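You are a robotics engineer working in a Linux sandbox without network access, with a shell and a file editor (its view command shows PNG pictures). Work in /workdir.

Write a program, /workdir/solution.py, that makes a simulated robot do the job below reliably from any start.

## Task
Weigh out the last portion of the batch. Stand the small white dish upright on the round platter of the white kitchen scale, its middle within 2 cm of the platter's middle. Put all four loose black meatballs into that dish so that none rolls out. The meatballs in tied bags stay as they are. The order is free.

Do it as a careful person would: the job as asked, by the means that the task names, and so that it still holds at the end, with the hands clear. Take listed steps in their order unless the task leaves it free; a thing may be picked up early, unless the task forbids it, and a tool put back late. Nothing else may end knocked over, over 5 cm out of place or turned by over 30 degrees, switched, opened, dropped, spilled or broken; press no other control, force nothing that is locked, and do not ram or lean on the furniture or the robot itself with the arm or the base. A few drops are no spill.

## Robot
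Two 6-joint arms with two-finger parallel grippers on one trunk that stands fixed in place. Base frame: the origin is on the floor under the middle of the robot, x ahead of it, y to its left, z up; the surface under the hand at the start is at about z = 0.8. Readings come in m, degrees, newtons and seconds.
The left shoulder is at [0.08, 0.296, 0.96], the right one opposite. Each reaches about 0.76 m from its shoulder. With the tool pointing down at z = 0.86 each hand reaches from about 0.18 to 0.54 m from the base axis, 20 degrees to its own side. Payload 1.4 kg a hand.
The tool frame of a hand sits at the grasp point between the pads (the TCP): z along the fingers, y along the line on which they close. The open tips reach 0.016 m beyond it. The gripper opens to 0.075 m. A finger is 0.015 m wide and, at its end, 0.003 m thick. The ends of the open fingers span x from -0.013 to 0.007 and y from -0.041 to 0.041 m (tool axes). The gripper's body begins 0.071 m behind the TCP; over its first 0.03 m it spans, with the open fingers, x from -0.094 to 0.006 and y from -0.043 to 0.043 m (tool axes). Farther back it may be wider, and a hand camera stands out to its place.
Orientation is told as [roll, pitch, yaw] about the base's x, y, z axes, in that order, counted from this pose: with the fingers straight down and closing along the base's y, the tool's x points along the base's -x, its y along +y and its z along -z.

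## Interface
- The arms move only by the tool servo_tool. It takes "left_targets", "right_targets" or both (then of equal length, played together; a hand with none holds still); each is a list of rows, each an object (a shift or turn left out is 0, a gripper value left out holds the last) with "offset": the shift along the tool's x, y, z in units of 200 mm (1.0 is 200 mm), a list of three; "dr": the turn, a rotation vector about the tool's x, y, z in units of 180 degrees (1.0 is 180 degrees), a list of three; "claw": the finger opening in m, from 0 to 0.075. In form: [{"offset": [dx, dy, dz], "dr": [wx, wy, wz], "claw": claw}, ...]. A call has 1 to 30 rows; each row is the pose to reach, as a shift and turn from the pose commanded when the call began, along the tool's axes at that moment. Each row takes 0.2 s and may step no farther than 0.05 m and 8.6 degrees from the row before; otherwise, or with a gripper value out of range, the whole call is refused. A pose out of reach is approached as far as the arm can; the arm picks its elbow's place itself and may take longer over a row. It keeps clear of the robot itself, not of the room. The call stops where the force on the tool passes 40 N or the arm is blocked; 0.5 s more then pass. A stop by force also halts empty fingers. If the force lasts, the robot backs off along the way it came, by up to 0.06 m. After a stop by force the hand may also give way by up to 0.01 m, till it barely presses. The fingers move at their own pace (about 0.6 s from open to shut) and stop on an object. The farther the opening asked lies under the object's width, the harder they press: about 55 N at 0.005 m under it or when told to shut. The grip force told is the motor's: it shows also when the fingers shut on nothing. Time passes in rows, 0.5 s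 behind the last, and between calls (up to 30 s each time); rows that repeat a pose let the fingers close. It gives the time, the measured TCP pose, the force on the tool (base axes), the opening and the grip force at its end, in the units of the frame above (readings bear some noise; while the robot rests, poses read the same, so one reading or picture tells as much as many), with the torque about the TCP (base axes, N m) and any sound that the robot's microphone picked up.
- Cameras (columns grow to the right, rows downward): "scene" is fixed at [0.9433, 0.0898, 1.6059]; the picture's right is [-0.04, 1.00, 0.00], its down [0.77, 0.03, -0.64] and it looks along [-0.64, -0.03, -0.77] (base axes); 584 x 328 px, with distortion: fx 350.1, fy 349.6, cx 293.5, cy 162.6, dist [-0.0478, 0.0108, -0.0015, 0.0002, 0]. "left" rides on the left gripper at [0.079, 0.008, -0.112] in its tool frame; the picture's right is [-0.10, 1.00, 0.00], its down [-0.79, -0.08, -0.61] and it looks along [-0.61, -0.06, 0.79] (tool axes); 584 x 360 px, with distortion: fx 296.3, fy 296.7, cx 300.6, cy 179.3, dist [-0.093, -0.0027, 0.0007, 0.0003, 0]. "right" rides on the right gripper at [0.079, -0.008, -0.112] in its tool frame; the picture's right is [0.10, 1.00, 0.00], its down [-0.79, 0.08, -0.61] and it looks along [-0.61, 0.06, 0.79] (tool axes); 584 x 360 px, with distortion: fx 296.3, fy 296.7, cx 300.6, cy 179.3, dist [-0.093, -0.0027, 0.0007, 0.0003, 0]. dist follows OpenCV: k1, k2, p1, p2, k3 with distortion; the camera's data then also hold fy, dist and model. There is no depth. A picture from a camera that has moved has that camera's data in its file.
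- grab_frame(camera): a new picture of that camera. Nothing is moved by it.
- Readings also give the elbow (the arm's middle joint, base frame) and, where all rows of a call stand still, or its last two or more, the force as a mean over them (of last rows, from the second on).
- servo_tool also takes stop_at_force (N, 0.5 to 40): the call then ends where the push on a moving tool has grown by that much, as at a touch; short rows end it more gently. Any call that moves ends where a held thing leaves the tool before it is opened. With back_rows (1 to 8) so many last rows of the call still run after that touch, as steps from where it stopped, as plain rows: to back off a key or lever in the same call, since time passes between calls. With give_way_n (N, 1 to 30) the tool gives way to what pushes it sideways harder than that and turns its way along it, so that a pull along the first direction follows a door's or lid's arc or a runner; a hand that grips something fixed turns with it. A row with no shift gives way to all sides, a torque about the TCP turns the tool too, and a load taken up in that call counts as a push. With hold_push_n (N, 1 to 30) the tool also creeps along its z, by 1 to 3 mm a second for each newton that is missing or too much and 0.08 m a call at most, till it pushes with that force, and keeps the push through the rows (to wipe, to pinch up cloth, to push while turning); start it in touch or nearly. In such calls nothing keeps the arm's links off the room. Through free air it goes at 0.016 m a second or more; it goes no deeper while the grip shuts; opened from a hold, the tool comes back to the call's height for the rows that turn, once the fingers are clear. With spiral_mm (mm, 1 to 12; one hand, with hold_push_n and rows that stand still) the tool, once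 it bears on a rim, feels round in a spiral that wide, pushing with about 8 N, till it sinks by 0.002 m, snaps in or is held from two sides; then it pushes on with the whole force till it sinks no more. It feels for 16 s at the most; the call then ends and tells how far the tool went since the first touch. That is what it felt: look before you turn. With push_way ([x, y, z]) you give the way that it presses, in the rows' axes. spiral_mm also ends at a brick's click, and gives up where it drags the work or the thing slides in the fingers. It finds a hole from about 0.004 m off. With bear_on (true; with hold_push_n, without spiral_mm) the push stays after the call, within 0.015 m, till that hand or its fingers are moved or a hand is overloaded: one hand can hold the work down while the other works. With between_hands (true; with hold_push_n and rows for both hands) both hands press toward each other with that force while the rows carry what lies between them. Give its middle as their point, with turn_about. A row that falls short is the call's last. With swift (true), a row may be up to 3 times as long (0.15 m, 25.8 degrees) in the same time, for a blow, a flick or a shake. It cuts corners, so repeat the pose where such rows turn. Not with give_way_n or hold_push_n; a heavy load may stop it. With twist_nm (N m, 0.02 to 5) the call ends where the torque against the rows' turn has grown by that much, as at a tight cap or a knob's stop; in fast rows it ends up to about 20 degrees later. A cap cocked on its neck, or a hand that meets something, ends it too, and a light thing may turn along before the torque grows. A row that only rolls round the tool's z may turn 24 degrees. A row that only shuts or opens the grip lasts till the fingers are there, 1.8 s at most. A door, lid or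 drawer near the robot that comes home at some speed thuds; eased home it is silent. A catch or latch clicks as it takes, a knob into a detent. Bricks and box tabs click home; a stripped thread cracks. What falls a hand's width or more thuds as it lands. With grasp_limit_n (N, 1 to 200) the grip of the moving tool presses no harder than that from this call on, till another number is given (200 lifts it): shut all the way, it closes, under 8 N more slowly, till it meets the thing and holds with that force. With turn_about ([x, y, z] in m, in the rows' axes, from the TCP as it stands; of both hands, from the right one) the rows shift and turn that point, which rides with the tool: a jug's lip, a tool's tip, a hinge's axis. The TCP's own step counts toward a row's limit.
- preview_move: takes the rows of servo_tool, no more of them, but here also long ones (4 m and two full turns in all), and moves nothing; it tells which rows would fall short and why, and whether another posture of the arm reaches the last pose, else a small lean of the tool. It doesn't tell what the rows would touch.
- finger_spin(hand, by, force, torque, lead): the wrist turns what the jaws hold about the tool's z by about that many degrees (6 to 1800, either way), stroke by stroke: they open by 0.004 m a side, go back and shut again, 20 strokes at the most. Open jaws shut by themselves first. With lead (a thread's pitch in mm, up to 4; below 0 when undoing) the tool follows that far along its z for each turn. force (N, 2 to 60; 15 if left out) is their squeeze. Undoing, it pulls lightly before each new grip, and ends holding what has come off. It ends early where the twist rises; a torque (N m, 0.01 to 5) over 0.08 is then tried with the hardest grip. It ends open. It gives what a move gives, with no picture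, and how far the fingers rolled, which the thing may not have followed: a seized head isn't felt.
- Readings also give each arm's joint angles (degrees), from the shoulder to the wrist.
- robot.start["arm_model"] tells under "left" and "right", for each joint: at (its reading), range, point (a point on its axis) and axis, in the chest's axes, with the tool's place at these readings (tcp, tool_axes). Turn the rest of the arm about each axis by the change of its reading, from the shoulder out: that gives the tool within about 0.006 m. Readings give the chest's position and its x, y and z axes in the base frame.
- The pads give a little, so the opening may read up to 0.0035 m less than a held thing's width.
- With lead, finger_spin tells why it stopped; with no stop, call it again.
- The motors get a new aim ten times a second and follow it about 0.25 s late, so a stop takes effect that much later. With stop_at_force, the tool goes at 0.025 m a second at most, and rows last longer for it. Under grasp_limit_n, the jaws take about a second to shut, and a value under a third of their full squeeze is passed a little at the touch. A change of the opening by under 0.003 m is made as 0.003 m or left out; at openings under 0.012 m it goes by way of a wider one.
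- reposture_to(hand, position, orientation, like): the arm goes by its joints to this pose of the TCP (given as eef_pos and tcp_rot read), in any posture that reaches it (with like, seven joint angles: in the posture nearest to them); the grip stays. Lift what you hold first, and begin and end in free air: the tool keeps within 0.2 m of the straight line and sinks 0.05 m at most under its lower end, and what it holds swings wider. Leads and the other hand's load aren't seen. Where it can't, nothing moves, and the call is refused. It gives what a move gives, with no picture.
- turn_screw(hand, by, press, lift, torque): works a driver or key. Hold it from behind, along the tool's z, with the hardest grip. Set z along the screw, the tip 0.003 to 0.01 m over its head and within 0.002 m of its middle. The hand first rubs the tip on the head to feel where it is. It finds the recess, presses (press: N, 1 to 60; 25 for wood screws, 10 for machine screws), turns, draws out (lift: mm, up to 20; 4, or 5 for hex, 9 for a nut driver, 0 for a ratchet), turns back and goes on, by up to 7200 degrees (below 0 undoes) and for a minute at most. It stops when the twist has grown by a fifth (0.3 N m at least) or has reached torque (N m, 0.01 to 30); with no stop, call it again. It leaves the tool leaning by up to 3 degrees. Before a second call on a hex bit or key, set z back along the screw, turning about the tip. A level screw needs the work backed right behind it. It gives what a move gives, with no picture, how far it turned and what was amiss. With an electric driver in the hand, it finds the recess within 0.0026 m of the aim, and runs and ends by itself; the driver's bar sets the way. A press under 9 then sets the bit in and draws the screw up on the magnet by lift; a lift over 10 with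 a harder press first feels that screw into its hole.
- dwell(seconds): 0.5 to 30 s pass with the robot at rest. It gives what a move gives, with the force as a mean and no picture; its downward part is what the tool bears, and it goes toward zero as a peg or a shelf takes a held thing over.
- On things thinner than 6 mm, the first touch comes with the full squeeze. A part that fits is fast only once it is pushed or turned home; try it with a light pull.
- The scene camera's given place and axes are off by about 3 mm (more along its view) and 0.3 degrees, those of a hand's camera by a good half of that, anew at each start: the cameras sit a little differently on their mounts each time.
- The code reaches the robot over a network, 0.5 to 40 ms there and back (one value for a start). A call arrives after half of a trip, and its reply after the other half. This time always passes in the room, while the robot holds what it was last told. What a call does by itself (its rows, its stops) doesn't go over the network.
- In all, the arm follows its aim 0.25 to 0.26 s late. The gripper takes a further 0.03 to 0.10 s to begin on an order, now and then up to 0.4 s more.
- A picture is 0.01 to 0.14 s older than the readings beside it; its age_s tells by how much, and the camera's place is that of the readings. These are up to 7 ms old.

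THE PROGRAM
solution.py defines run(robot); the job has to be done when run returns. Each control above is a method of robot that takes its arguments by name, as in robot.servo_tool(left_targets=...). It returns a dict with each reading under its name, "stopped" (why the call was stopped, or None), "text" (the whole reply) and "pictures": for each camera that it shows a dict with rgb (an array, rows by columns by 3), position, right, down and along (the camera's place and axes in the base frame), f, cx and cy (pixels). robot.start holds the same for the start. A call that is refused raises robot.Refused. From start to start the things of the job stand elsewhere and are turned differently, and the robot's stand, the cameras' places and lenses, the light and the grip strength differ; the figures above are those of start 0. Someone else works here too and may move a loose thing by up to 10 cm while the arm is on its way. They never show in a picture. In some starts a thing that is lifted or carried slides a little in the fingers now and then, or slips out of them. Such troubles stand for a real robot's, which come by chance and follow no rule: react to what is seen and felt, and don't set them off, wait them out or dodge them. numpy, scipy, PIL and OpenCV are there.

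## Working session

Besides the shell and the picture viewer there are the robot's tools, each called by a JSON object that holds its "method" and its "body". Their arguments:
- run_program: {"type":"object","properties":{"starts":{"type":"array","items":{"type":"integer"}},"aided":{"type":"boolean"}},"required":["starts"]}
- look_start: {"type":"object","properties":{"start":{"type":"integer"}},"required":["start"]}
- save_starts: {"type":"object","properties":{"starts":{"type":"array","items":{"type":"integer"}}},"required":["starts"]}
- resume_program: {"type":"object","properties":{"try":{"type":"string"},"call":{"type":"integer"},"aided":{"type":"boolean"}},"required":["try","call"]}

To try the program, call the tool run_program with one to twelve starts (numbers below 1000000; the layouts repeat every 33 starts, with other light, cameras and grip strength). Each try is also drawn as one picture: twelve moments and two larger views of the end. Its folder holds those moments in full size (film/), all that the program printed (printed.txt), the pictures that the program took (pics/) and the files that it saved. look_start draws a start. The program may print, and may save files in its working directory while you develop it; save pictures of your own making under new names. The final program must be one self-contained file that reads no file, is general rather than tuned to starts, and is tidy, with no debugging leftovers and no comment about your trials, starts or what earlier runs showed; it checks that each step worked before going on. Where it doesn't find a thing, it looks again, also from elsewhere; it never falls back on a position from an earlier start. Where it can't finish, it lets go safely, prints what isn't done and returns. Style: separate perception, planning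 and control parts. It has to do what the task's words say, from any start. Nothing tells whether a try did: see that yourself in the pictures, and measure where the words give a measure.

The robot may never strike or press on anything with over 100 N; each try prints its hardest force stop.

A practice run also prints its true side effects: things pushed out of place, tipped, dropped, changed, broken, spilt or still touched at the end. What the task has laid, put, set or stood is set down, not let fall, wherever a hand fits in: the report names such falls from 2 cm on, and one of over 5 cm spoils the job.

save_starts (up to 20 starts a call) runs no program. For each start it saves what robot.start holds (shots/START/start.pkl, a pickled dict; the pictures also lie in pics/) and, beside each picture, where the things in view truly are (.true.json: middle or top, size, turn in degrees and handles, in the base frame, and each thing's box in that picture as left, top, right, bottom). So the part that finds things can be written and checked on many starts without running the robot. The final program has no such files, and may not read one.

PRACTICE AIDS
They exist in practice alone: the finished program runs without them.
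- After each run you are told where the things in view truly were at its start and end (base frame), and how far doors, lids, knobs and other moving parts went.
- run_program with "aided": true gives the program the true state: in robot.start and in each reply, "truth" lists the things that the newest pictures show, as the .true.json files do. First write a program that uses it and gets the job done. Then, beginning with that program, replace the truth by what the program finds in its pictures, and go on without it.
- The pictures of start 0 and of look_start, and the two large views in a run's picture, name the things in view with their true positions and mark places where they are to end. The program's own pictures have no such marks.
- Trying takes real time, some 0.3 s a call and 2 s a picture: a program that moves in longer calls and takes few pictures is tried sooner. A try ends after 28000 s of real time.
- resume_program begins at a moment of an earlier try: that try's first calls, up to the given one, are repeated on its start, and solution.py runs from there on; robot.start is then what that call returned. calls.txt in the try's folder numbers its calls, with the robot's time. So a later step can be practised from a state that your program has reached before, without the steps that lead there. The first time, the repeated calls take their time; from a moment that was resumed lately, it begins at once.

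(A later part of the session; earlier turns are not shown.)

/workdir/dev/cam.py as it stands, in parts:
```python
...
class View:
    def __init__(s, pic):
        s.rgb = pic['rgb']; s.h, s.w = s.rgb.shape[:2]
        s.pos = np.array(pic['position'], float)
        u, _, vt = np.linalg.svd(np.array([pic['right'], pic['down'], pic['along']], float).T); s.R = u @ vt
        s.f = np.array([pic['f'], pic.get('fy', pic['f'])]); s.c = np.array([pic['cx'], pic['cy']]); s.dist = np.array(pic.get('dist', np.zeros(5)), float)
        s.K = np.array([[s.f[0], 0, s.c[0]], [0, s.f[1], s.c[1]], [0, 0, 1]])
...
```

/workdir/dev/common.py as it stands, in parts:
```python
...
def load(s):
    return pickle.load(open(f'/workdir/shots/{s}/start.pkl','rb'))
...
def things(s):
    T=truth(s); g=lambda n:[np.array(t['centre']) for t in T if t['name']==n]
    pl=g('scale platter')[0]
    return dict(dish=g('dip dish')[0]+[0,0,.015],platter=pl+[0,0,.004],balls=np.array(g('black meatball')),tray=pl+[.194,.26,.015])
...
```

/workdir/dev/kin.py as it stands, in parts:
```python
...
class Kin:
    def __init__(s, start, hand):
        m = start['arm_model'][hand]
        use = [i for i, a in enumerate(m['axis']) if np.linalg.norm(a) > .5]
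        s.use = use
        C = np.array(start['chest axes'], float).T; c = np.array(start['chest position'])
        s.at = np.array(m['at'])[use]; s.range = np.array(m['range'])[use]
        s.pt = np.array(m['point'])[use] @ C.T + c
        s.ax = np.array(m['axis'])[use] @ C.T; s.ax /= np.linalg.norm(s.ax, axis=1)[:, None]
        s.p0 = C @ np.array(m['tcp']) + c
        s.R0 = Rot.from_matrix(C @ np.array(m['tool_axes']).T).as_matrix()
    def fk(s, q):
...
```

View /workdir/view/a.png

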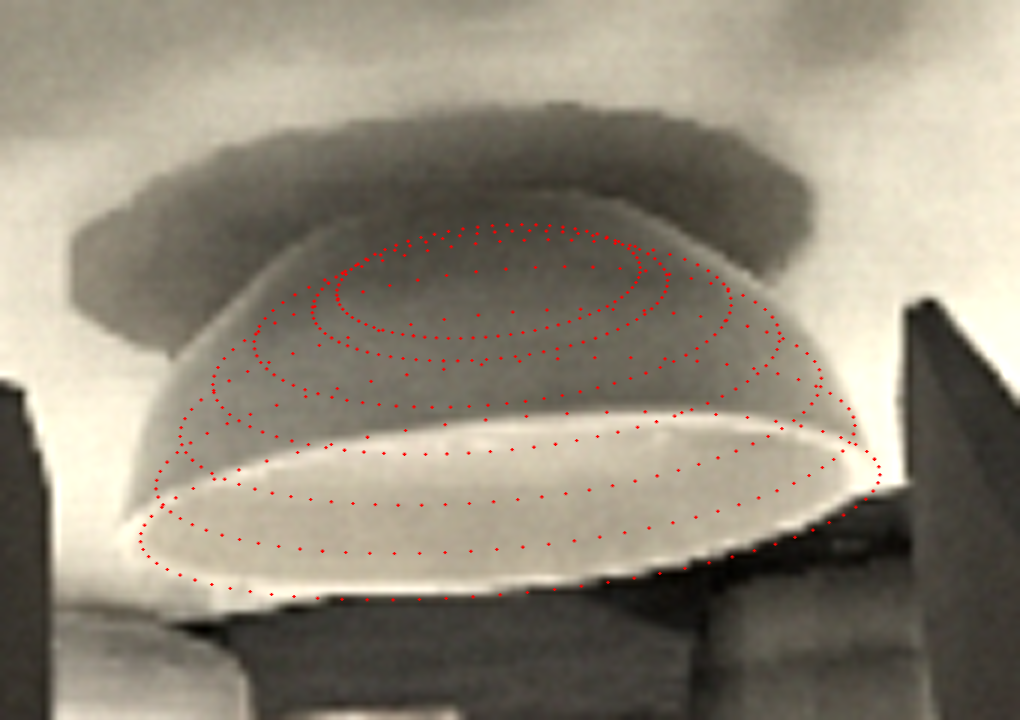

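```bash
cd /workdir/dev; mkdir -p src; cat > src/a_base.py <<'E'
"""Stand the small dish on the scale's platter and set the four loose meatballs into it.

The left arm does the job and the right arm stays out of its way. The parts are:
  models      the shapes of the things and of the hand, and the arm's kinematics
  perception  finds the things in pictures and learns how far the arm's readings are off
  planning    picks reachable grips and paths that keep clear of the things
  control     moves an arm through the play of its joints
  job         looks, does the next step, checks it, and repeats
Lengths are in metres, joint angles in degrees, and places in the base frame.
"""
import copy
from collections import namedtuple

import cv2
import numpy as np
from scipy.spatial.transform import Rotation

# ======================================================================== models

TABLE = 0.8
UP = np.array([0.0, 0.0, 1.0])
DOWN_POSE = np.diag([-1.0, 1.0, -1.0])
WORK_AREA = ((0.18, 0.98), (-0.45, 0.44))

BALL_COUNT = 4
BALL_RADIUS = 0.013
DISH_RADIUS, DISH_HEIGHT = 0.042, 0.029
DISH_WALL = 0.0025
DISH_SECTION = np.array([(0, 0.0018), (0.019, 0.0018), (0.0255, 0.004), (0.031, 0.0087),
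                         (0.0358, 0.0145), (0.0392, 0.022), (0.0408, 0.0285)])
PLATTER_RADIUS, PLATTER_HEIGHT = 0.0697, 0.0378
SCALE_BOX, SCALE_OFFSET, SCALE_HEIGHT = (0.114, 0.08, 0.02), -0.035, 0.032
TRAY_BOX, TRAY_OPENING, TRAY_HEIGHT = (0.1628, 0.1113, 0.0415), (0.1502, 0.0977, 0.029), 0.048
TRAY_SECTION = np.array([(0, 0.046), (0.002, 0.0485), (0.014, 0.0485), (0.024, 0.005), (0.028, 0.0015)])
TRAY_FLOOR = 0.0015

# A finger in the tool frame: z, x of its far edge, thickness. Its near face is flat.
FINGER = np.array([(0.016, -0.005, 0.0025), (0.0, -0.017, 0.0045), (-0.012, -0.026, 0.0065),
                   (-0.03, -0.039, 0.014), (-0.05, -0.062, 0.022), (-0.064, -0.094, 0.023)])
FINGER_FACE = 0.0065
FULLY_OPEN = 0.075


def unit(v):
    return v / np.maximum(np.linalg.norm(v, axis=-1, keepdims=True), 1e-12)


def turn(rotvec):
    """Rotation matrices of rotation vectors in degrees."""
    rotvec = np.asarray(rotvec, float)
    matrices = Rotation.from_rotvec(np.radians(rotvec).reshape(-1, 3)).as_matrix()
    return matrices.reshape(rotvec.shape[:-1] + (3, 3))


def turn_about(axis, degrees):
    return turn(np.asarray(degrees, float)[..., None] * np.eye(3)[axis])


def rotvec_of(matrix):
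    """Rotation vectors in radians."""
    return Rotation.from_matrix(matrix.reshape(-1, 3, 3)).as_rotvec().reshape(matrix.shape[:-1])


def tool_axes(heading, pitch, lean=0.0):
    """The tool's axes with the fingers swung forward by pitch and sideways by lean."""
    return turn_about(2, heading) @ turn_about(0, lean) @ turn_about(1, -np.asarray(pitch)) @ DOWN_POSE


def axes_of(pose):
    """A thing's pose is x, y, z of its foot, its tilt about x and y, and its yaw."""
    return turn([pose[3], pose[4], 0.0]) @ turn_about(2, pose[5])


def to_base(pose, points):
    return points @ axes_of(pose).T + pose[:3]


def to_local(pose, points):
    return (points - pose[:3]) @ axes_of(pose)


def standing(x, y, z=TABLE, yaw=0.0):
    return np.array([x, y, z, 0.0, 0.0, yaw])


def box_distance(xy, box):
    """Signed distance from a rounded rectangle given as half length, half width, corner radius."""
    d = np.abs(xy[..., :2]) - (np.array(box[:2]) - box[2])
    return np.linalg.norm(np.maximum(d, 0), axis=-1) + np.minimum(d.max(-1), 0) - box[2]


def section_distance(a, b, section):
    """Distance of the points (a, b) from a polyline."""
    best = np.full(np.shape(a), np.inf)
    for start, step in zip(section[:-1], np.diff(section, axis=0)):
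        da, db = a - start[0], b - start[1]
        t = np.clip((da * step[0] + db * step[1]) / (step @ step), 0, 1)
        best = np.minimum(best, np.hypot(da - t * step[0], db - t * step[1]))
    return best


def finger_points(opening, levels):
    """Points on both fingers in the tool frame, as [finger, level, point, xyz]."""
    far = np.interp(-levels, -FINGER[:, 0], FINGER[:, 1])
    thick = np.interp(-levels, -FINGER[:, 0], FINGER[:, 2])
    across = np.array([0, 0.5, 1, 0, 0.5, 1])
    outer = np.array([0, 0, 0, 1, 1, 0.8])
    x = FINGER_FACE + (far - FINGER_FACE)[:, None] * across
    y = opening / 2 + thick[:, None] * outer
    finger = np.stack([x, y, np.broadcast_to(levels[:, None], x.shape)], -1)
    return np.stack([finger, finger * [1, -1, 1]])


def hand_points(opening):
    """Points on the fingers, the gripper's body and the camera with its stalk, in the tool frame."""
    body = [(x, y, z) for x in (-0.094, -0.044, 0.0065) for y in np.linspace(-0.055, 0.055, 7)
            for z in (-0.07, -0.09)]
    stalk = [(x, 0.005, -0.125) for x in np.linspace(-0.01, 0.07, 7)]
    camera = [(0.086 + x, 0.009 + y, -0.121 + z) for x in (-0.015, 0, 0.015) for y in (-0.015, 0.015)
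              for z in (-0.015, 0, 0.015)]
    fingers = finger_points(opening, np.linspace(0.016, -0.064, 15)).reshape(-1, 3)
    return np.vstack([fingers, body, stalk, camera])


class Kinematics:
    """An arm as its readings tell it. Every method takes one set of joint angles or a batch."""

    ELBOW_LEAST = 36.0
    SEED = np.array([10.0, 45.0, 75.0, 40.0, 90.0, 0.0])

    def __init__(self, start, hand):
        model = start['arm_model'][hand]
        chest, origin = np.array(start['chest axes'], float).T, np.array(start['chest position'])
        self.used = [i for i, axis in enumerate(model['axis']) if any(axis)]
        self.at = np.array(model['at'])[self.used]
        self.points = np.array(model['point'])[self.used] @ chest.T + origin
        self.axes = unit(np.array(model['axis'])[self.used] @ chest.T)
        self.tcp = chest @ np.array(model['tcp']) + origin
        self.tool = Rotation.from_matrix(chest @ np.array(model['tool_axes']).T).as_matrix()
        self.low, self.high = (np.array(model['range'], float)[self.used] + [4.0, -4.0]).T
        self.low[2] = self.ELBOW_LEAST

    def chain(self, q):
        """The TCP, the tool's axes, and each joint's axis and point."""
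        turns = turn((q - self.at)[..., None] * self.axes)
        rot, shift, axes, points = np.eye(3), np.zeros(q.shape[:-1] + (3,)), [], []
        for i, point in enumerate(self.points):
            points.append(rot @ point + shift)
            rot = rot @ turns[..., i, :, :]
            shift = points[-1] - rot @ point
            axes.append(rot @ self.axes[i])
        return rot @ self.tcp + shift, rot @ self.tool, np.stack(axes, -2), np.stack(points, -2)

    def forward(self, q):
        return self.chain(q)[:2]

    def inverse(self, position, axes, seed=None):
        """Joint angles for tool poses, and whether each pose is within reach."""
        q = np.broadcast_to(self.SEED if seed is None else seed, np.shape(position)[:-1] + (6,)).copy()
        for _ in range(40):
            tcp, tool, joint_axes, joint_points = self.chain(q)
            error = np.concatenate([position - tcp, 0.2 * rotvec_of(axes @ np.swapaxes(tool, -1, -2))], -1)
            reached = np.linalg.norm(error, axis=-1) < 2e-4
            if reached.all():
                break
            rows = np.concatenate([np.cross(joint_axes, tcp[..., None, :] - joint_points), 0.2 * joint_axes], -1)
            normal = rows @ np.swapaxes(rows, -1, -2) + 1e-5 * np.eye(6)
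            step = np.degrees(np.linalg.solve(normal, rows @ error[..., None])[..., 0])
            step /= np.maximum(1, np.abs(step).max(-1, keepdims=True) / 20)
            q = np.clip(q + step, self.low, self.high)
        return q, reached

    def heading(self, position):
        """The direction from the shoulder to a place."""
        d = np.asarray(position) - self.points[0]
        return np.degrees(np.arctan2(d[..., 1], d[..., 0]))


E
cat > src/b_perception.py <<'E'
# ==================================================================== perception

# Edge points of a thing in its own frame. sign is 1 where the side that the normal points to is
# the darker one, -1 where it is the lighter one, and 0 where that depends on the light.
Outline = namedtuple('Outline', 'points normals signs')


def join(*outlines):
    return Outline(*(np.concatenate(part) for part in zip(*outlines)))


def ring(count):
    angles = np.linspace(0, 2 * np.pi, count, endpoint=False)
    return np.stack([np.cos(angles), np.sin(angles), np.zeros(count)], -1)


def circle_outline(radius, z, sign, count):
    return Outline(radius * ring(count) + z * UP, ring(count), np.full(count, sign))


def line_outline(start, end, normal, sign, count):
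    return Outline(np.linspace(start, end, count), np.tile(np.array(normal, float), (count, 1)), np.full(count, sign))


def box_outline(box, z, sign, spacing):
    a, b, radius = box[0] - box[2], box[1] - box[2], box[2]
    normals = ring(4 * round(np.pi * radius / 2 / spacing)) @ turn_about(2, 1.0)
    parts = [Outline(np.sign(normals) * [a, b, 0] + radius * normals + z * UP, normals, np.full(len(normals), sign))]
    for s in (-1, 1):
        parts.append(line_outline((-a, s * box[1], z), (a, s * box[1], z), (0, s, 0), sign, round(2 * a / spacing)))
        parts.append(line_outline((s * box[0], -b, z), (s * box[0], b, z), (s, 0, 0), sign, round(2 * b / spacing)))
    return join(*parts)


KEYS_Z = 0.0286
OUTLINES = {
    'tray': join(box_outline(TRAY_BOX, 0.046, 1, 0.007), box_outline(TRAY_OPENING, TRAY_HEIGHT, 0, 0.016)),
    'scale': join(circle_outline(PLATTER_RADIUS, PLATTER_HEIGHT, 1, 60),
                  line_outline((-0.129, -0.07, KEYS_Z), (-0.129, 0.004, KEYS_Z), (1, 0, 0), 1, 14),
                  line_outline((-0.1025, -0.07, KEYS_Z), (-0.1025, 0.004, KEYS_Z), (-1, 0, 0), 1, 14),
                  line_outline((-0.124, 0.003, KEYS_Z), (-0.107, 0.003, KEYS_Z), (0, -1, 0), 1, 5),
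                  line_outline((-0.124, 0.064, KEYS_Z), (-0.107, 0.064, KEYS_Z), (0, 1, 0), 1, 4),
                  line_outline((-0.124, -0.0735, KEYS_Z), (-0.107, -0.0735, KEYS_Z), (0, 1, 0), 1, 5)),
    'dish': join(circle_outline(DISH_RADIUS, DISH_HEIGHT, 0, 48),
                 circle_outline(DISH_RADIUS - DISH_WALL, DISH_HEIGHT, -1, 48)),
}


class View:
    """One picture with its camera."""

    def __init__(self, picture, joints=None):
        self.rgb = picture['rgb']
        self.joints = joints
        self.position = np.array(picture['position'], float)
        self.axes = Rotation.from_matrix(np.array([picture[k] for k in ('right', 'down', 'along')]).T).as_matrix()
        self.focal = np.array([picture['f'], picture.get('fy', picture['f'])])
        self.centre = np.array([picture['cx'], picture['cy']])
        self.dist = np.array(picture.get('dist', np.zeros(5)), float)
        self.grey = self.rgb.astype(np.float32).mean(2)
        self.light = np.log(self.grey + 15)
        self.free = np.zeros(self.grey.shape, np.uint8)
        self.free[2:-2, 2:-2] = 1

    def placed(self, position, axes):
        view = copy.copy(self)
        view.position, view.axes = position, axes
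        return view

    def project(self, points):
        local = (points - self.position) @ self.axes
        depth = np.maximum(local[..., 2], 1e-4)
        x, y = local[..., 0] / depth, local[..., 1] / depth
        r2 = np.minimum(x * x + y * y, 2.5)
        k1, k2, p1, p2, k3 = self.dist
        gain = 1 + r2 * (k1 + r2 * (k2 + r2 * k3))
        return np.stack([x * gain + 2 * p1 * x * y + p2 * (r2 + 2 * x * x),
                         y * gain + p1 * (r2 + 2 * y * y) + 2 * p2 * x * y], -1) * self.focal + self.centre

    def sees(self, points):
        """Whether points fall within the picture and clear of the robot."""
        return sample(self.free, self.project(points), cv2.INTER_NEAREST) > 0

    def cover(self, points, margin):
        """Leave out the part of the picture that a convex body takes up."""
        points = points[(points - self.position) @ self.axes[:, 2] > 0.01]
        if len(points):
            hull = cv2.convexHull(np.clip(self.project(points), -4000, 4000).round().astype(np.int32))
            cv2.fillConvexPoly(self.free, hull, 0)
            cv2.polylines(self.free, [hull], True, 0, 2 * margin)

    def gradient(self, blur):
        smooth = cv2.GaussianBlur(self.light, (0, 0), blur)
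        return np.dstack([cv2.Sobel(smooth, -1, 1, 0), cv2.Sobel(smooth, -1, 0, 1)]) * (blur / 8)


def sample(image, pixels, interpolation=cv2.INTER_LINEAR):
    flat = np.clip(pixels, -9999, 9999).astype(np.float32).reshape(-1, 2)
    padded = np.resize(flat, (len(flat) // 1024 + 1, 1024, 2))
    values = cv2.remap(image, padded, None, interpolation)
    return values.reshape(-1, *image.shape[2:])[:len(flat)].reshape(pixels.shape[:-1] + image.shape[2:])


def ground_grid(area, step, z):
    x, y = np.meshgrid(np.arange(*area[0], step), np.arange(*area[1], step), indexing='ij')
    return np.stack([x, y, np.full_like(x, z)], -1)


def edge_strength(slope, signs):
    """How well slopes of brightness across an outline fit it, from -1 to 1."""
    return np.where(signs == 0, 0.7 * np.tanh(np.abs(slope) / 0.05), np.tanh(-slope * signs / 0.08))


def search_outline(view, name, foot, yaws, area=WORK_AREA, allowed=None):
    """The pose on a level plane at which a thing's outline best fits the picture, and its score."""
    step, outline = 0.002, OUTLINES[name]
    grid = ground_grid(area, step, foot + np.median(outline.points[:, 2]))
    flat = cv2.GaussianBlur(sample(view.light, view.project(grid)), (0, 0), 1.0)
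    slope = (cv2.Sobel(flat, -1, 0, 1) + 1j * cv2.Sobel(flat, -1, 1, 0)) / 8 * view.sees(grid)
    signed = slope / (np.abs(slope) + (0.012 if name == 'dish' else 0.03))
    fields = [signed, signed ** 2 / np.maximum(np.abs(signed), 1e-6)]
    reach = int(np.linalg.norm(outline.points[:, :2], axis=1).max() / step) + 2
    size = [cv2.getOptimalDFTSize(n + reach) for n in flat.shape]
    spectra = [np.fft.fft2(field, size) for field in fields]
    allowed = np.ones(flat.shape, bool) if allowed is None else allowed(grid)
    best = (None, 0.0)
    for yaw in yaws:
        rot = turn_about(2, yaw).T
        cells = tuple(np.round(outline.points @ rot / step).astype(int)[:, :2].T)
        normals = (outline.normals @ rot) @ [1, 1j, 0]
        total = 0
        for spectrum, weights in zip(spectra, (-outline.signs * normals, (outline.signs == 0) * normals ** 2)):
            kernel = np.zeros(size, complex)
            np.add.at(kernel, cells, weights / len(weights))
            total = total + spectrum * np.conj(np.fft.fft2(kernel))
        scores = np.fft.ifft2(total).real[:flat.shape[0], :flat.shape[1]] * allowed
        if scores.max() > best[1]:
            x, y, _ = grid[np.unravel_index(scores.argmax(), scores.shape)]
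            best = (standing(x, y, foot, yaw), scores.max())
    return best


E
cat > t_search.py <<'E'
import sys,time
from common import *
exec(open('src/a_base.py').read()+open('src/b_perception.py').read())
np.set_printoptions(precision=1,suppress=True,linewidth=170)
for s in range(33):
    v=View(load(s)['pictures']['scene']); T=things(s); t=time.time()
    sc,a=search_outline(v,'scale',TABLE,range(-180,180,6)); tr,b=search_outline(v,'tray',TABLE,range(-90,90,3))
    di,c=search_outline(v,'dish',TABLE,[0]); _,d=search_outline(v,'dish',TABLE,[0],allowed=lambda g:np.linalg.norm(g[...,:2]-T['dish'][:2],axis=-1)>.012)
    print(s,(sc[:2]-T['platter'][:2])*1e3,sc[5],'%.2f'%a,(tr[:2]-T['tray'][:2])*1e3,tr[5],'%.2f'%b,(di[:2]-T['dish'][:2])*1e3,'%.2f %.2f'%(c,d),'%.1f'%(time.time()-t))
E
python3 t_search.py
```

```text
0 [-5.  2.] 0.0 0.52 [-3. -2.] -3.0 0.50 [-125. -141.] 0.52 0.52 1.7
1 [-5.  0.] 0.0 0.61 [-3.  0.] -3.0 0.50 [-10.   3.] 0.58 0.56 1.7
2 [-3.  0.] 0.0 0.59 [-5.  2.] -3.0 0.77 [-8.  1.] 0.53 0.51 2.3
3 [-3.  2.] 0.0 0.48 [-1.  2.] -3.0 0.47 [-232. -165.] 0.49 0.49 2.2
4 [-3. -2.] 0.0 0.54 [-1. -2.] -3.0 0.47 [162.  75.] 0.47 0.47 2.2
5 [ 15. -10.] -6.0 0.48 [9. 0.] -3.0 0.49 [-219. -254.] 0.56 0.56 2.3
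6 [23. -6.] 0.0 0.48 [-11.   0.] -3.0 0.50 [ 22. -26.] 0.50 0.50 1.8
7 [1. 0.] 0.0 0.58 [1. 4.] -3.0 0.63 [182.  23.] 0.49 0.49 2.1
8 [15.  0.] -6.0 0.47 [7. 0.] -3.0 0.45 [276. 101.] 0.44 0.44 2.3
9 [1. 6.] 0.0 0.59 [1. 6.] -3.0 0.51 [-5.  8.] 0.67 0.55 2.4
10 [ 7. -4.] -6.0 0.48 [-1.  2.] -3.0 0.48 [-10.   1.] 0.52 0.50 2.3
11 [3. 6.] 0.0 0.62 [ 3. 10.] -3.0 0.79 [ 18. -13.] 0.44 0.44 2.2
12 [ 3. -4.] 0.0 0.51 [ 3. -6.] -3.0 0.47 [-236. -216.] 0.52 0.52 2.2
13 [ 17. -14.] -6.0 0.48 [ 9. -2.] -3.0 0.47 [181. 271.] 0.53 0.53 1.9
14 [ 1. -2.] 0.0 0.57 [1. 0.] -3.0 0.75 [ -95. -441.] 0.47 0.47 2.3
15 [5. 2.] 0.0 0.56 [5. 0.] -3.0 0.47 [ -80. -130.] 0.50 0.50 2.3
16 [1. 0.] 12.0 0.51 [-1.  2.] -3.0 0.57 [ -60. -462.] 0.49 0.49 2.0
17 [13. -4.] -6.0 0.51 [5. 2.] -3.0 0.50 [ 0. -1.] 0.51 0.46 2.0
18 [-3.  2.] 0.0 0.57 [-3.  4.] -3.0 0.70 [-10.   4.] 0.57 0.56 1.9
19 [-7.  0.] 12.0 0.49 [-5.  2.] -3.0 0.59 [ -96. -130.] 0.59 0.59 1.6
20 [-3.  2.] 0.0 0.57 [-1.  0.] -3.0 0.62 [ -90. -504.] 0.50 0.50 1.8
21 [15. -6.] -6.0 0.46 [ 7. -4.] -3.0 0.47 [28.  2.] 0.46 0.46 1.9
22 [-5. -4.] 0.0 0.50 [-3. -4.] -3.0 0.57 [-9. -5.] 0.47 0.42 1.5
23 [5. 0.] 0.0 0.58 [5. 4.] 0.0 0.68 [ -82. -409.] 0.55 0.55 1.6
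24 [3. 0.] 0.0 0.55 [ 5. -2.] -3.0 0.52 [191.  60.] 0.49 0.49 2.0
25 [-1. -2.] 0.0 0.58 [1. 0.] -3.0 0.73 [-137. -448.] 0.50 0.50 2.1
26 [-3.  2.] 0.0 0.56 [-3.  2.] -3.0 0.59 [261. 100.] 0.46 0.46 2.5
27 [7. 0.] 0.0 0.54 [ 7. -2.] -3.0 0.49 [212. 150.] 0.49 0.49 2.6
28 [ 5. -8.] -6.0 0.49 [ 1. -2.] -3.0 0.52 [ 460. -309.] 0.49 0.49 2.5
29 [-7.  2.] 0.0 0.61 [-5.  6.] -3.0 0.70 [-14.   6.] 0.59 0.59 2.3
30 [11. -6.] -6.0 0.48 [ 5. -2.] -3.0 0.54 [ 2. -2.] 0.42 0.38 1.9
31 [-1.  0.] 0.0 0.54 [1. 0.] -3.0 0.52 [-4. -1.] 0.63 0.46 2.2
32 [-1.  2.] 0.0 0.61 [1. 2.] -3.0 0.72 [190. -20.] 0.49 0.49 2.5
```

```bash
cd /workdir; ls; ls dev dev/src runs; cat dev/src/a_base.py
```

```text
dev
pics
runs
shots
solution.py
start0
view
dev:
ba.pkl
ba.py
cam.py
common.py
e1.py
e2.py
e3.py
errfit.py
kin.py
mot.py
src
t_search.py

dev/src:
a_base.py
b_perception.py

runs:
003_start0
004_start0
005_start11
005_start4
005_start6
005_start8
"""Stand the small dish on the scale's platter and set the four loose meatballs into it.

The left arm does the job and the right arm stays out of its way. The parts are:
  models      the shapes of the things and of the hand, and the arm's kinematics
  perception  finds the things in pictures and learns how far the arm's readings are off
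  planning    picks reachable grips and paths that keep clear of the things
  control     moves an arm through the play of its joints
  job         looks, does the next step, checks it, and repeats
Lengths are in metres, joint angles in degrees, and places in the base frame.
"""
import copy
from collections import namedtuple

import cv2
import numpy as np
from scipy.spatial.transform import Rotation

# ======================================================================== models

TABLE = 0.8
UP = np.array([0.0, 0.0, 1.0])
DOWN_POSE = np.diag([-1.0, 1.0, -1.0])
WORK_AREA = ((0.18, 0.98), (-0.45, 0.44))

BALL_COUNT = 4
BALL_RADIUS = 0.013
DISH_RADIUS, DISH_HEIGHT = 0.042, 0.029
DISH_WALL = 0.0025
DISH_SECTION = np.array([(0, 0.0018), (0.019, 0.0018), (0.0255, 0.004), (0.031, 0.0087),
                         (0.0358, 0.0145), (0.0392, 0.022), (0.0408, 0.0285)])
PLATTER_RADIUS, PLATTER_HEIGHT = 0.0697, 0.0378
SCALE_BOX, SCALE_OFFSET, SCALE_HEIGHT = (0.114, 0.08, 0.02), -0.035, 0.032
TRAY_BOX, TRAY_OPENING, TRAY_HEIGHT = (0.1628, 0.1113, 0.0415), (0.1502, 0.0977, 0.029), 0.048
TRAY_SECTION = np.array([(0, 0.046), (0.002, 0.0485), (0.014, 0.0485), (0.024, 0.005), (0.028, 0.0015)])
TRAY_FLOOR = 0.0015

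# A finger in the tool frame: z, x of its far edge, thickness. Its near face is flat.
FINGER = np.array([(0.016, -0.005, 0.0025), (0.0, -0.017, 0.0045), (-0.012, -0.026, 0.0065),
                   (-0.03, -0.039, 0.014), (-0.05, -0.062, 0.022), (-0.064, -0.094, 0.023)])
FINGER_FACE = 0.0065
FULLY_OPEN = 0.075


def unit(v):
    return v / np.maximum(np.linalg.norm(v, axis=-1, keepdims=True), 1e-12)


def turn(rotvec):
    """Rotation matrices of rotation vectors in degrees."""
    rotvec = np.asarray(rotvec, float)
    matrices = Rotation.from_rotvec(np.radians(rotvec).reshape(-1, 3)).as_matrix()
    return matrices.reshape(rotvec.shape[:-1] + (3, 3))


def turn_about(axis, degrees):
    return turn(np.asarray(degrees, float)[..., None] * np.eye(3)[axis])


def rotvec_of(matrix):
    """Rotation vectors in radians."""
    return Rotation.from_matrix(matrix.reshape(-1, 3, 3)).as_rotvec().reshape(matrix.shape[:-1])


def tool_axes(heading, pitch, lean=0.0):
    """The tool's axes with the fingers swung forward by pitch and sideways by lean."""
    return turn_about(2, heading) @ turn_about(0, lean) @ turn_about(1, -np.asarray(pitch)) @ DOWN_POSE


def axes_of(pose):
    """A thing's pose is x, y, z of its foot, its tilt about x and y, and its yaw."""
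    return turn([pose[3], pose[4], 0.0]) @ turn_about(2, pose[5])


def to_base(pose, points):
    return points @ axes_of(pose).T + pose[:3]


def to_local(pose, points):
    return (points - pose[:3]) @ axes_of(pose)


def standing(x, y, z=TABLE, yaw=0.0):
    return np.array([x, y, z, 0.0, 0.0, yaw])


def box_distance(xy, box):
    """Signed distance from a rounded rectangle given as half length, half width, corner radius."""
    d = np.abs(xy[..., :2]) - (np.array(box[:2]) - box[2])
    return np.linalg.norm(np.maximum(d, 0), axis=-1) + np.minimum(d.max(-1), 0) - box[2]


def section_distance(a, b, section):
    """Distance of the points (a, b) from a polyline."""
    best = np.full(np.shape(a), np.inf)
    for start, step in zip(section[:-1], np.diff(section, axis=0)):
        da, db = a - start[0], b - start[1]
        t = np.clip((da * step[0] + db * step[1]) / (step @ step), 0, 1)
        best = np.minimum(best, np.hypot(da - t * step[0], db - t * step[1]))
    return best


def finger_points(opening, levels):
    """Points on both fingers in the tool frame, as [finger, level, point, xyz]."""
    far = np.interp(-levels, -FINGER[:, 0], FINGER[:, 1])
    thick = np.interp(-levels, -FINGER[:, 0], FINGER[:, 2])
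    across = np.array([0, 0.5, 1, 0, 0.5, 1])
    outer = np.array([0, 0, 0, 1, 1, 0.8])
    x = FINGER_FACE + (far - FINGER_FACE)[:, None] * across
    y = opening / 2 + thick[:, None] * outer
    finger = np.stack([x, y, np.broadcast_to(levels[:, None], x.shape)], -1)
    return np.stack([finger, finger * [1, -1, 1]])


def hand_points(opening):
    """Points on the fingers, the gripper's body and the camera with its stalk, in the tool frame."""
    body = [(x, y, z) for x in (-0.094, -0.044, 0.0065) for y in np.linspace(-0.055, 0.055, 7)
            for z in (-0.07, -0.09)]
    stalk = [(x, 0.005, -0.125) for x in np.linspace(-0.01, 0.07, 7)]
    camera = [(0.086 + x, 0.009 + y, -0.121 + z) for x in (-0.015, 0, 0.015) for y in (-0.015, 0.015)
              for z in (-0.015, 0, 0.015)]
    fingers = finger_points(opening, np.linspace(0.016, -0.064, 15)).reshape(-1, 3)
    return np.vstack([fingers, body, stalk, camera])


class Kinematics:
    """An arm as its readings tell it. Every method takes one set of joint angles or a batch."""

    ELBOW_LEAST = 36.0
    SEED = np.array([10.0, 45.0, 75.0, 40.0, 90.0, 0.0])

    def __init__(self, start, hand):
        model = start['arm_model'][hand]
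        chest, origin = np.array(start['chest axes'], float).T, np.array(start['chest position'])
        self.used = [i for i, axis in enumerate(model['axis']) if any(axis)]
        self.at = np.array(model['at'])[self.used]
        self.points = np.array(model['point'])[self.used] @ chest.T + origin
        self.axes = unit(np.array(model['axis'])[self.used] @ chest.T)
        self.tcp = chest @ np.array(model['tcp']) + origin
        self.tool = Rotation.from_matrix(chest @ np.array(model['tool_axes']).T).as_matrix()
        self.low, self.high = (np.array(model['range'], float)[self.used] + [4.0, -4.0]).T
        self.low[2] = self.ELBOW_LEAST

    def chain(self, q):
        """The TCP, the tool's axes, and each joint's axis and point."""
        turns = turn((q - self.at)[..., None] * self.axes)
        rot, shift, axes, points = np.eye(3), np.zeros(q.shape[:-1] + (3,)), [], []
        for i, point in enumerate(self.points):
            points.append(rot @ point + shift)
            rot = rot @ turns[..., i, :, :]
            shift = points[-1] - rot @ point
            axes.append(rot @ self.axes[i])
        return rot @ self.tcp + shift, rot @ self.tool, np.stack(axes, -2), np.stack(points, -2)

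    def forward(self, q):
        return self.chain(q)[:2]

    def inverse(self, position, axes, seed=None):
        """Joint angles for tool poses, and whether each pose is within reach."""
        q = np.broadcast_to(self.SEED if seed is None else seed, np.shape(position)[:-1] + (6,)).copy()
        for _ in range(40):
            tcp, tool, joint_axes, joint_points = self.chain(q)
            error = np.concatenate([position - tcp, 0.2 * rotvec_of(axes @ np.swapaxes(tool, -1, -2))], -1)
            reached = np.linalg.norm(error, axis=-1) < 2e-4
            if reached.all():
                break
            rows = np.concatenate([np.cross(joint_axes, tcp[..., None, :] - joint_points), 0.2 * joint_axes], -1)
            normal = rows @ np.swapaxes(rows, -1, -2) + 1e-5 * np.eye(6)
            step = np.degrees(np.linalg.solve(normal, rows @ error[..., None])[..., 0])
            step /= np.maximum(1, np.abs(step).max(-1, keepdims=True) / 20)
            q = np.clip(q + step, self.low, self.high)
        return q, reached

    def heading(self, position):
        """The direction from the shoulder to a place."""
        d = np.asarray(position) - self.points[0]
        return np.degrees(np.arctan2(d[..., 1], d[..., 0]))
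```

```bash
cd /workdir; cat dev/src/b_perception.py; cat dev/common.py; cat dev/t_search.py
```

```text
# ==================================================================== perception

# Edge points of a thing in its own frame. sign is 1 where the side that the normal points to is
# the darker one, -1 where it is the lighter one, and 0 where that depends on the light.
Outline = namedtuple('Outline', 'points normals signs')


def join(*outlines):
    return Outline(*(np.concatenate(part) for part in zip(*outlines)))


def ring(count):
    angles = np.linspace(0, 2 * np.pi, count, endpoint=False)
    return np.stack([np.cos(angles), np.sin(angles), np.zeros(count)], -1)


def circle_outline(radius, z, sign, count):
    return Outline(radius * ring(count) + z * UP, ring(count), np.full(count, sign))


def line_outline(start, end, normal, sign, count):
    return Outline(np.linspace(start, end, count), np.tile(np.array(normal, float), (count, 1)), np.full(count, sign))


def box_outline(box, z, sign, spacing):
    a, b, radius = box[0] - box[2], box[1] - box[2], box[2]
    normals = ring(4 * round(np.pi * radius / 2 / spacing)) @ turn_about(2, 1.0)
    parts = [Outline(np.sign(normals) * [a, b, 0] + radius * normals + z * UP, normals, np.full(len(normals), sign))]
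    for s in (-1, 1):
        parts.append(line_outline((-a, s * box[1], z), (a, s * box[1], z), (0, s, 0), sign, round(2 * a / spacing)))
        parts.append(line_outline((s * box[0], -b, z), (s * box[0], b, z), (s, 0, 0), sign, round(2 * b / spacing)))
    return join(*parts)


KEYS_Z = 0.0286
OUTLINES = {
    'tray': join(box_outline(TRAY_BOX, 0.046, 1, 0.007), box_outline(TRAY_OPENING, TRAY_HEIGHT, 0, 0.016)),
    'scale': join(circle_outline(PLATTER_RADIUS, PLATTER_HEIGHT, 1, 60),
                  line_outline((-0.129, -0.07, KEYS_Z), (-0.129, 0.004, KEYS_Z), (1, 0, 0), 1, 14),
                  line_outline((-0.1025, -0.07, KEYS_Z), (-0.1025, 0.004, KEYS_Z), (-1, 0, 0), 1, 14),
                  line_outline((-0.124, 0.003, KEYS_Z), (-0.107, 0.003, KEYS_Z), (0, -1, 0), 1, 5),
                  line_outline((-0.124, 0.064, KEYS_Z), (-0.107, 0.064, KEYS_Z), (0, 1, 0), 1, 4),
                  line_outline((-0.124, -0.0735, KEYS_Z), (-0.107, -0.0735, KEYS_Z), (0, 1, 0), 1, 5)),
    'dish': join(circle_outline(DISH_RADIUS, DISH_HEIGHT, 0, 48),
                 circle_outline(DISH_RADIUS - DISH_WALL, DISH_HEIGHT, -1, 48)),
}


class View:
    """One picture with its camera."""

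    def __init__(self, picture, joints=None):
        self.rgb = picture['rgb']
        self.joints = joints
        self.position = np.array(picture['position'], float)
        self.axes = Rotation.from_matrix(np.array([picture[k] for k in ('right', 'down', 'along')]).T).as_matrix()
        self.focal = np.array([picture['f'], picture.get('fy', picture['f'])])
        self.centre = np.array([picture['cx'], picture['cy']])
        self.dist = np.array(picture.get('dist', np.zeros(5)), float)
        self.grey = self.rgb.astype(np.float32).mean(2)
        self.light = np.log(self.grey + 15)
        self.free = np.zeros(self.grey.shape, np.uint8)
        self.free[2:-2, 2:-2] = 1

    def placed(self, position, axes):
        view = copy.copy(self)
        view.position, view.axes = position, axes
        return view

    def project(self, points):
        local = (points - self.position) @ self.axes
        depth = np.maximum(local[..., 2], 1e-4)
        x, y = local[..., 0] / depth, local[..., 1] / depth
        r2 = np.minimum(x * x + y * y, 2.5)
        k1, k2, p1, p2, k3 = self.dist
        gain = 1 + r2 * (k1 + r2 * (k2 + r2 * k3))
        return np.stack([x * gain + 2 * p1 * x * y + p2 * (r2 + 2 * x * x),
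                         y * gain + p1 * (r2 + 2 * y * y) + 2 * p2 * x * y], -1) * self.focal + self.centre

    def sees(self, points):
        """Whether points fall within the picture and clear of the robot."""
        return sample(self.free, self.project(points), cv2.INTER_NEAREST) > 0

    def cover(self, points, margin):
        """Leave out the part of the picture that a convex body takes up."""
        points = points[(points - self.position) @ self.axes[:, 2] > 0.01]
        if len(points):
            hull = cv2.convexHull(np.clip(self.project(points), -4000, 4000).round().astype(np.int32))
            cv2.fillConvexPoly(self.free, hull, 0)
            cv2.polylines(self.free, [hull], True, 0, 2 * margin)

    def gradient(self, blur):
        smooth = cv2.GaussianBlur(self.light, (0, 0), blur)
        return np.dstack([cv2.Sobel(smooth, -1, 1, 0), cv2.Sobel(smooth, -1, 0, 1)]) * (blur / 8)


def sample(image, pixels, interpolation=cv2.INTER_LINEAR):
    flat = np.clip(pixels, -9999, 9999).astype(np.float32).reshape(-1, 2)
    padded = np.resize(flat, (len(flat) // 1024 + 1, 1024, 2))
    values = cv2.remap(image, padded, None, interpolation)
    return values.reshape(-1, *image.shape[2:])[:len(flat)].reshape(pixels.shape[:-1] + image.shape[2:])


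def ground_grid(area, step, z):
    x, y = np.meshgrid(np.arange(*area[0], step), np.arange(*area[1], step), indexing='ij')
    return np.stack([x, y, np.full_like(x, z)], -1)


def edge_strength(slope, signs):
    """How well slopes of brightness across an outline fit it, from -1 to 1."""
    return np.where(signs == 0, 0.7 * np.tanh(np.abs(slope) / 0.05), np.tanh(-slope * signs / 0.08))


def search_outline(view, name, foot, yaws, area=WORK_AREA, allowed=None):
    """The pose on a level plane at which a thing's outline best fits the picture, and its score."""
    step, outline = 0.002, OUTLINES[name]
    grid = ground_grid(area, step, foot + np.median(outline.points[:, 2]))
    flat = cv2.GaussianBlur(sample(view.light, view.project(grid)), (0, 0), 1.0)
    slope = (cv2.Sobel(flat, -1, 0, 1) + 1j * cv2.Sobel(flat, -1, 1, 0)) / 8 * view.sees(grid)
    signed = slope / (np.abs(slope) + (0.012 if name == 'dish' else 0.03))
    fields = [signed, signed ** 2 / np.maximum(np.abs(signed), 1e-6)]
    reach = int(np.linalg.norm(outline.points[:, :2], axis=1).max() / step) + 2
    size = [cv2.getOptimalDFTSize(n + reach) for n in flat.shape]
    spectra = [np.fft.fft2(field, size) for field in fields]
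    allowed = np.ones(flat.shape, bool) if allowed is None else allowed(grid)
    best = (None, 0.0)
    for yaw in yaws:
        rot = turn_about(2, yaw).T
        cells = tuple(np.round(outline.points @ rot / step).astype(int)[:, :2].T)
        normals = (outline.normals @ rot) @ [1, 1j, 0]
        total = 0
        for spectrum, weights in zip(spectra, (-outline.signs * normals, (outline.signs == 0) * normals ** 2)):
            kernel = np.zeros(size, complex)
            np.add.at(kernel, cells, weights / len(weights))
            total = total + spectrum * np.conj(np.fft.fft2(kernel))
        scores = np.fft.ifft2(total).real[:flat.shape[0], :flat.shape[1]] * allowed
        if scores.max() > best[1]:
            x, y, _ = grid[np.unravel_index(scores.argmax(), scores.shape)]
            best = (standing(x, y, foot, yaw), scores.max())
    return best


import pickle, json, numpy as np, cv2
def load(s):
    return pickle.load(open(f'/workdir/shots/{s}/start.pkl','rb'))
def truth(s):
    out={}
    for c in ('scene','left','right'):
        for t in json.load(open(f'/workdir/shots/{s}/pics/000_{c}.true.json'))['things']:
            out[(t['name'],tuple(t['centre']))]=t
    return list(out.values())
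def save(name,rgb): cv2.imwrite('/workdir/view/'+name,np.ascontiguousarray(rgb[...,::-1]))
def grid(ims,nc):
    h=max(i.shape[0] for i in ims); w=max(i.shape[1] for i in ims)
    nr=(len(ims)+nc-1)//nc
    G=np.zeros((nr*h,nc*w,3),np.uint8)
    for k,i in enumerate(ims):
        G[k//nc*h:k//nc*h+i.shape[0],k%nc*w:k%nc*w+i.shape[1]]=i
    return G
def zoom(im,box,k,gain=1.0):
    c=im[box[1]:box[3],box[0]:box[2]].astype(np.float32)
    return np.clip(cv2.resize(c,None,fx=k,fy=k,interpolation=cv2.INTER_CUBIC)*gain,0,255).astype(np.uint8)
def things(s):
    T=truth(s); g=lambda n:[np.array(t['centre']) for t in T if t['name']==n]
    pl=g('scale platter')[0]
    return dict(dish=g('dip dish')[0]+[0,0,.015],platter=pl+[0,0,.004],balls=np.array(g('black meatball')),tray=pl+[.194,.26,.015])
def ticks(im,box,k,step=20):
    for x in range(-(-box[0]//step)*step,box[2],step):
        X=int((x-box[0]+.5)*k); cv2.line(im,(X,0),(X,im.shape[0]),(0,160,255),1); cv2.putText(im,str(x),(X+2,12),0,.4,(255,255,0),1)
    for y in range(-(-box[1]//step)*step,box[3],step):
        Y=int((y-box[1]+.5)*k); cv2.line(im,(0,Y),(im.shape[1],Y),(0,160,255),1); cv2.putText(im,str(y),(2,Y-2),0,.4,(255,255,0),1)
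    return im
import sys,time
from common import *
exec(open('src/a_base.py').read()+open('src/b_perception.py').read())
np.set_printoptions(precision=1,suppress=True,linewidth=170)
for s in range(33):
    v=View(load(s)['pictures']['scene']); T=things(s); t=time.time()
    sc,a=search_outline(v,'scale',TABLE,range(-180,180,6)); tr,b=search_outline(v,'tray',TABLE,range(-90,90,3))
    di,c=search_outline(v,'dish',TABLE,[0]); _,d=search_outline(v,'dish',TABLE,[0],allowed=lambda g:np.linalg.norm(g[...,:2]-T['dish'][:2],axis=-1)>.012)
    print(s,(sc[:2]-T['platter'][:2])*1e3,sc[5],'%.2f'%a,(tr[:2]-T['tray'][:2])*1e3,tr[5],'%.2f'%b,(di[:2]-T['dish'][:2])*1e3,'%.2f %.2f'%(c,d),'%.1f'%(time.time()-t))
```

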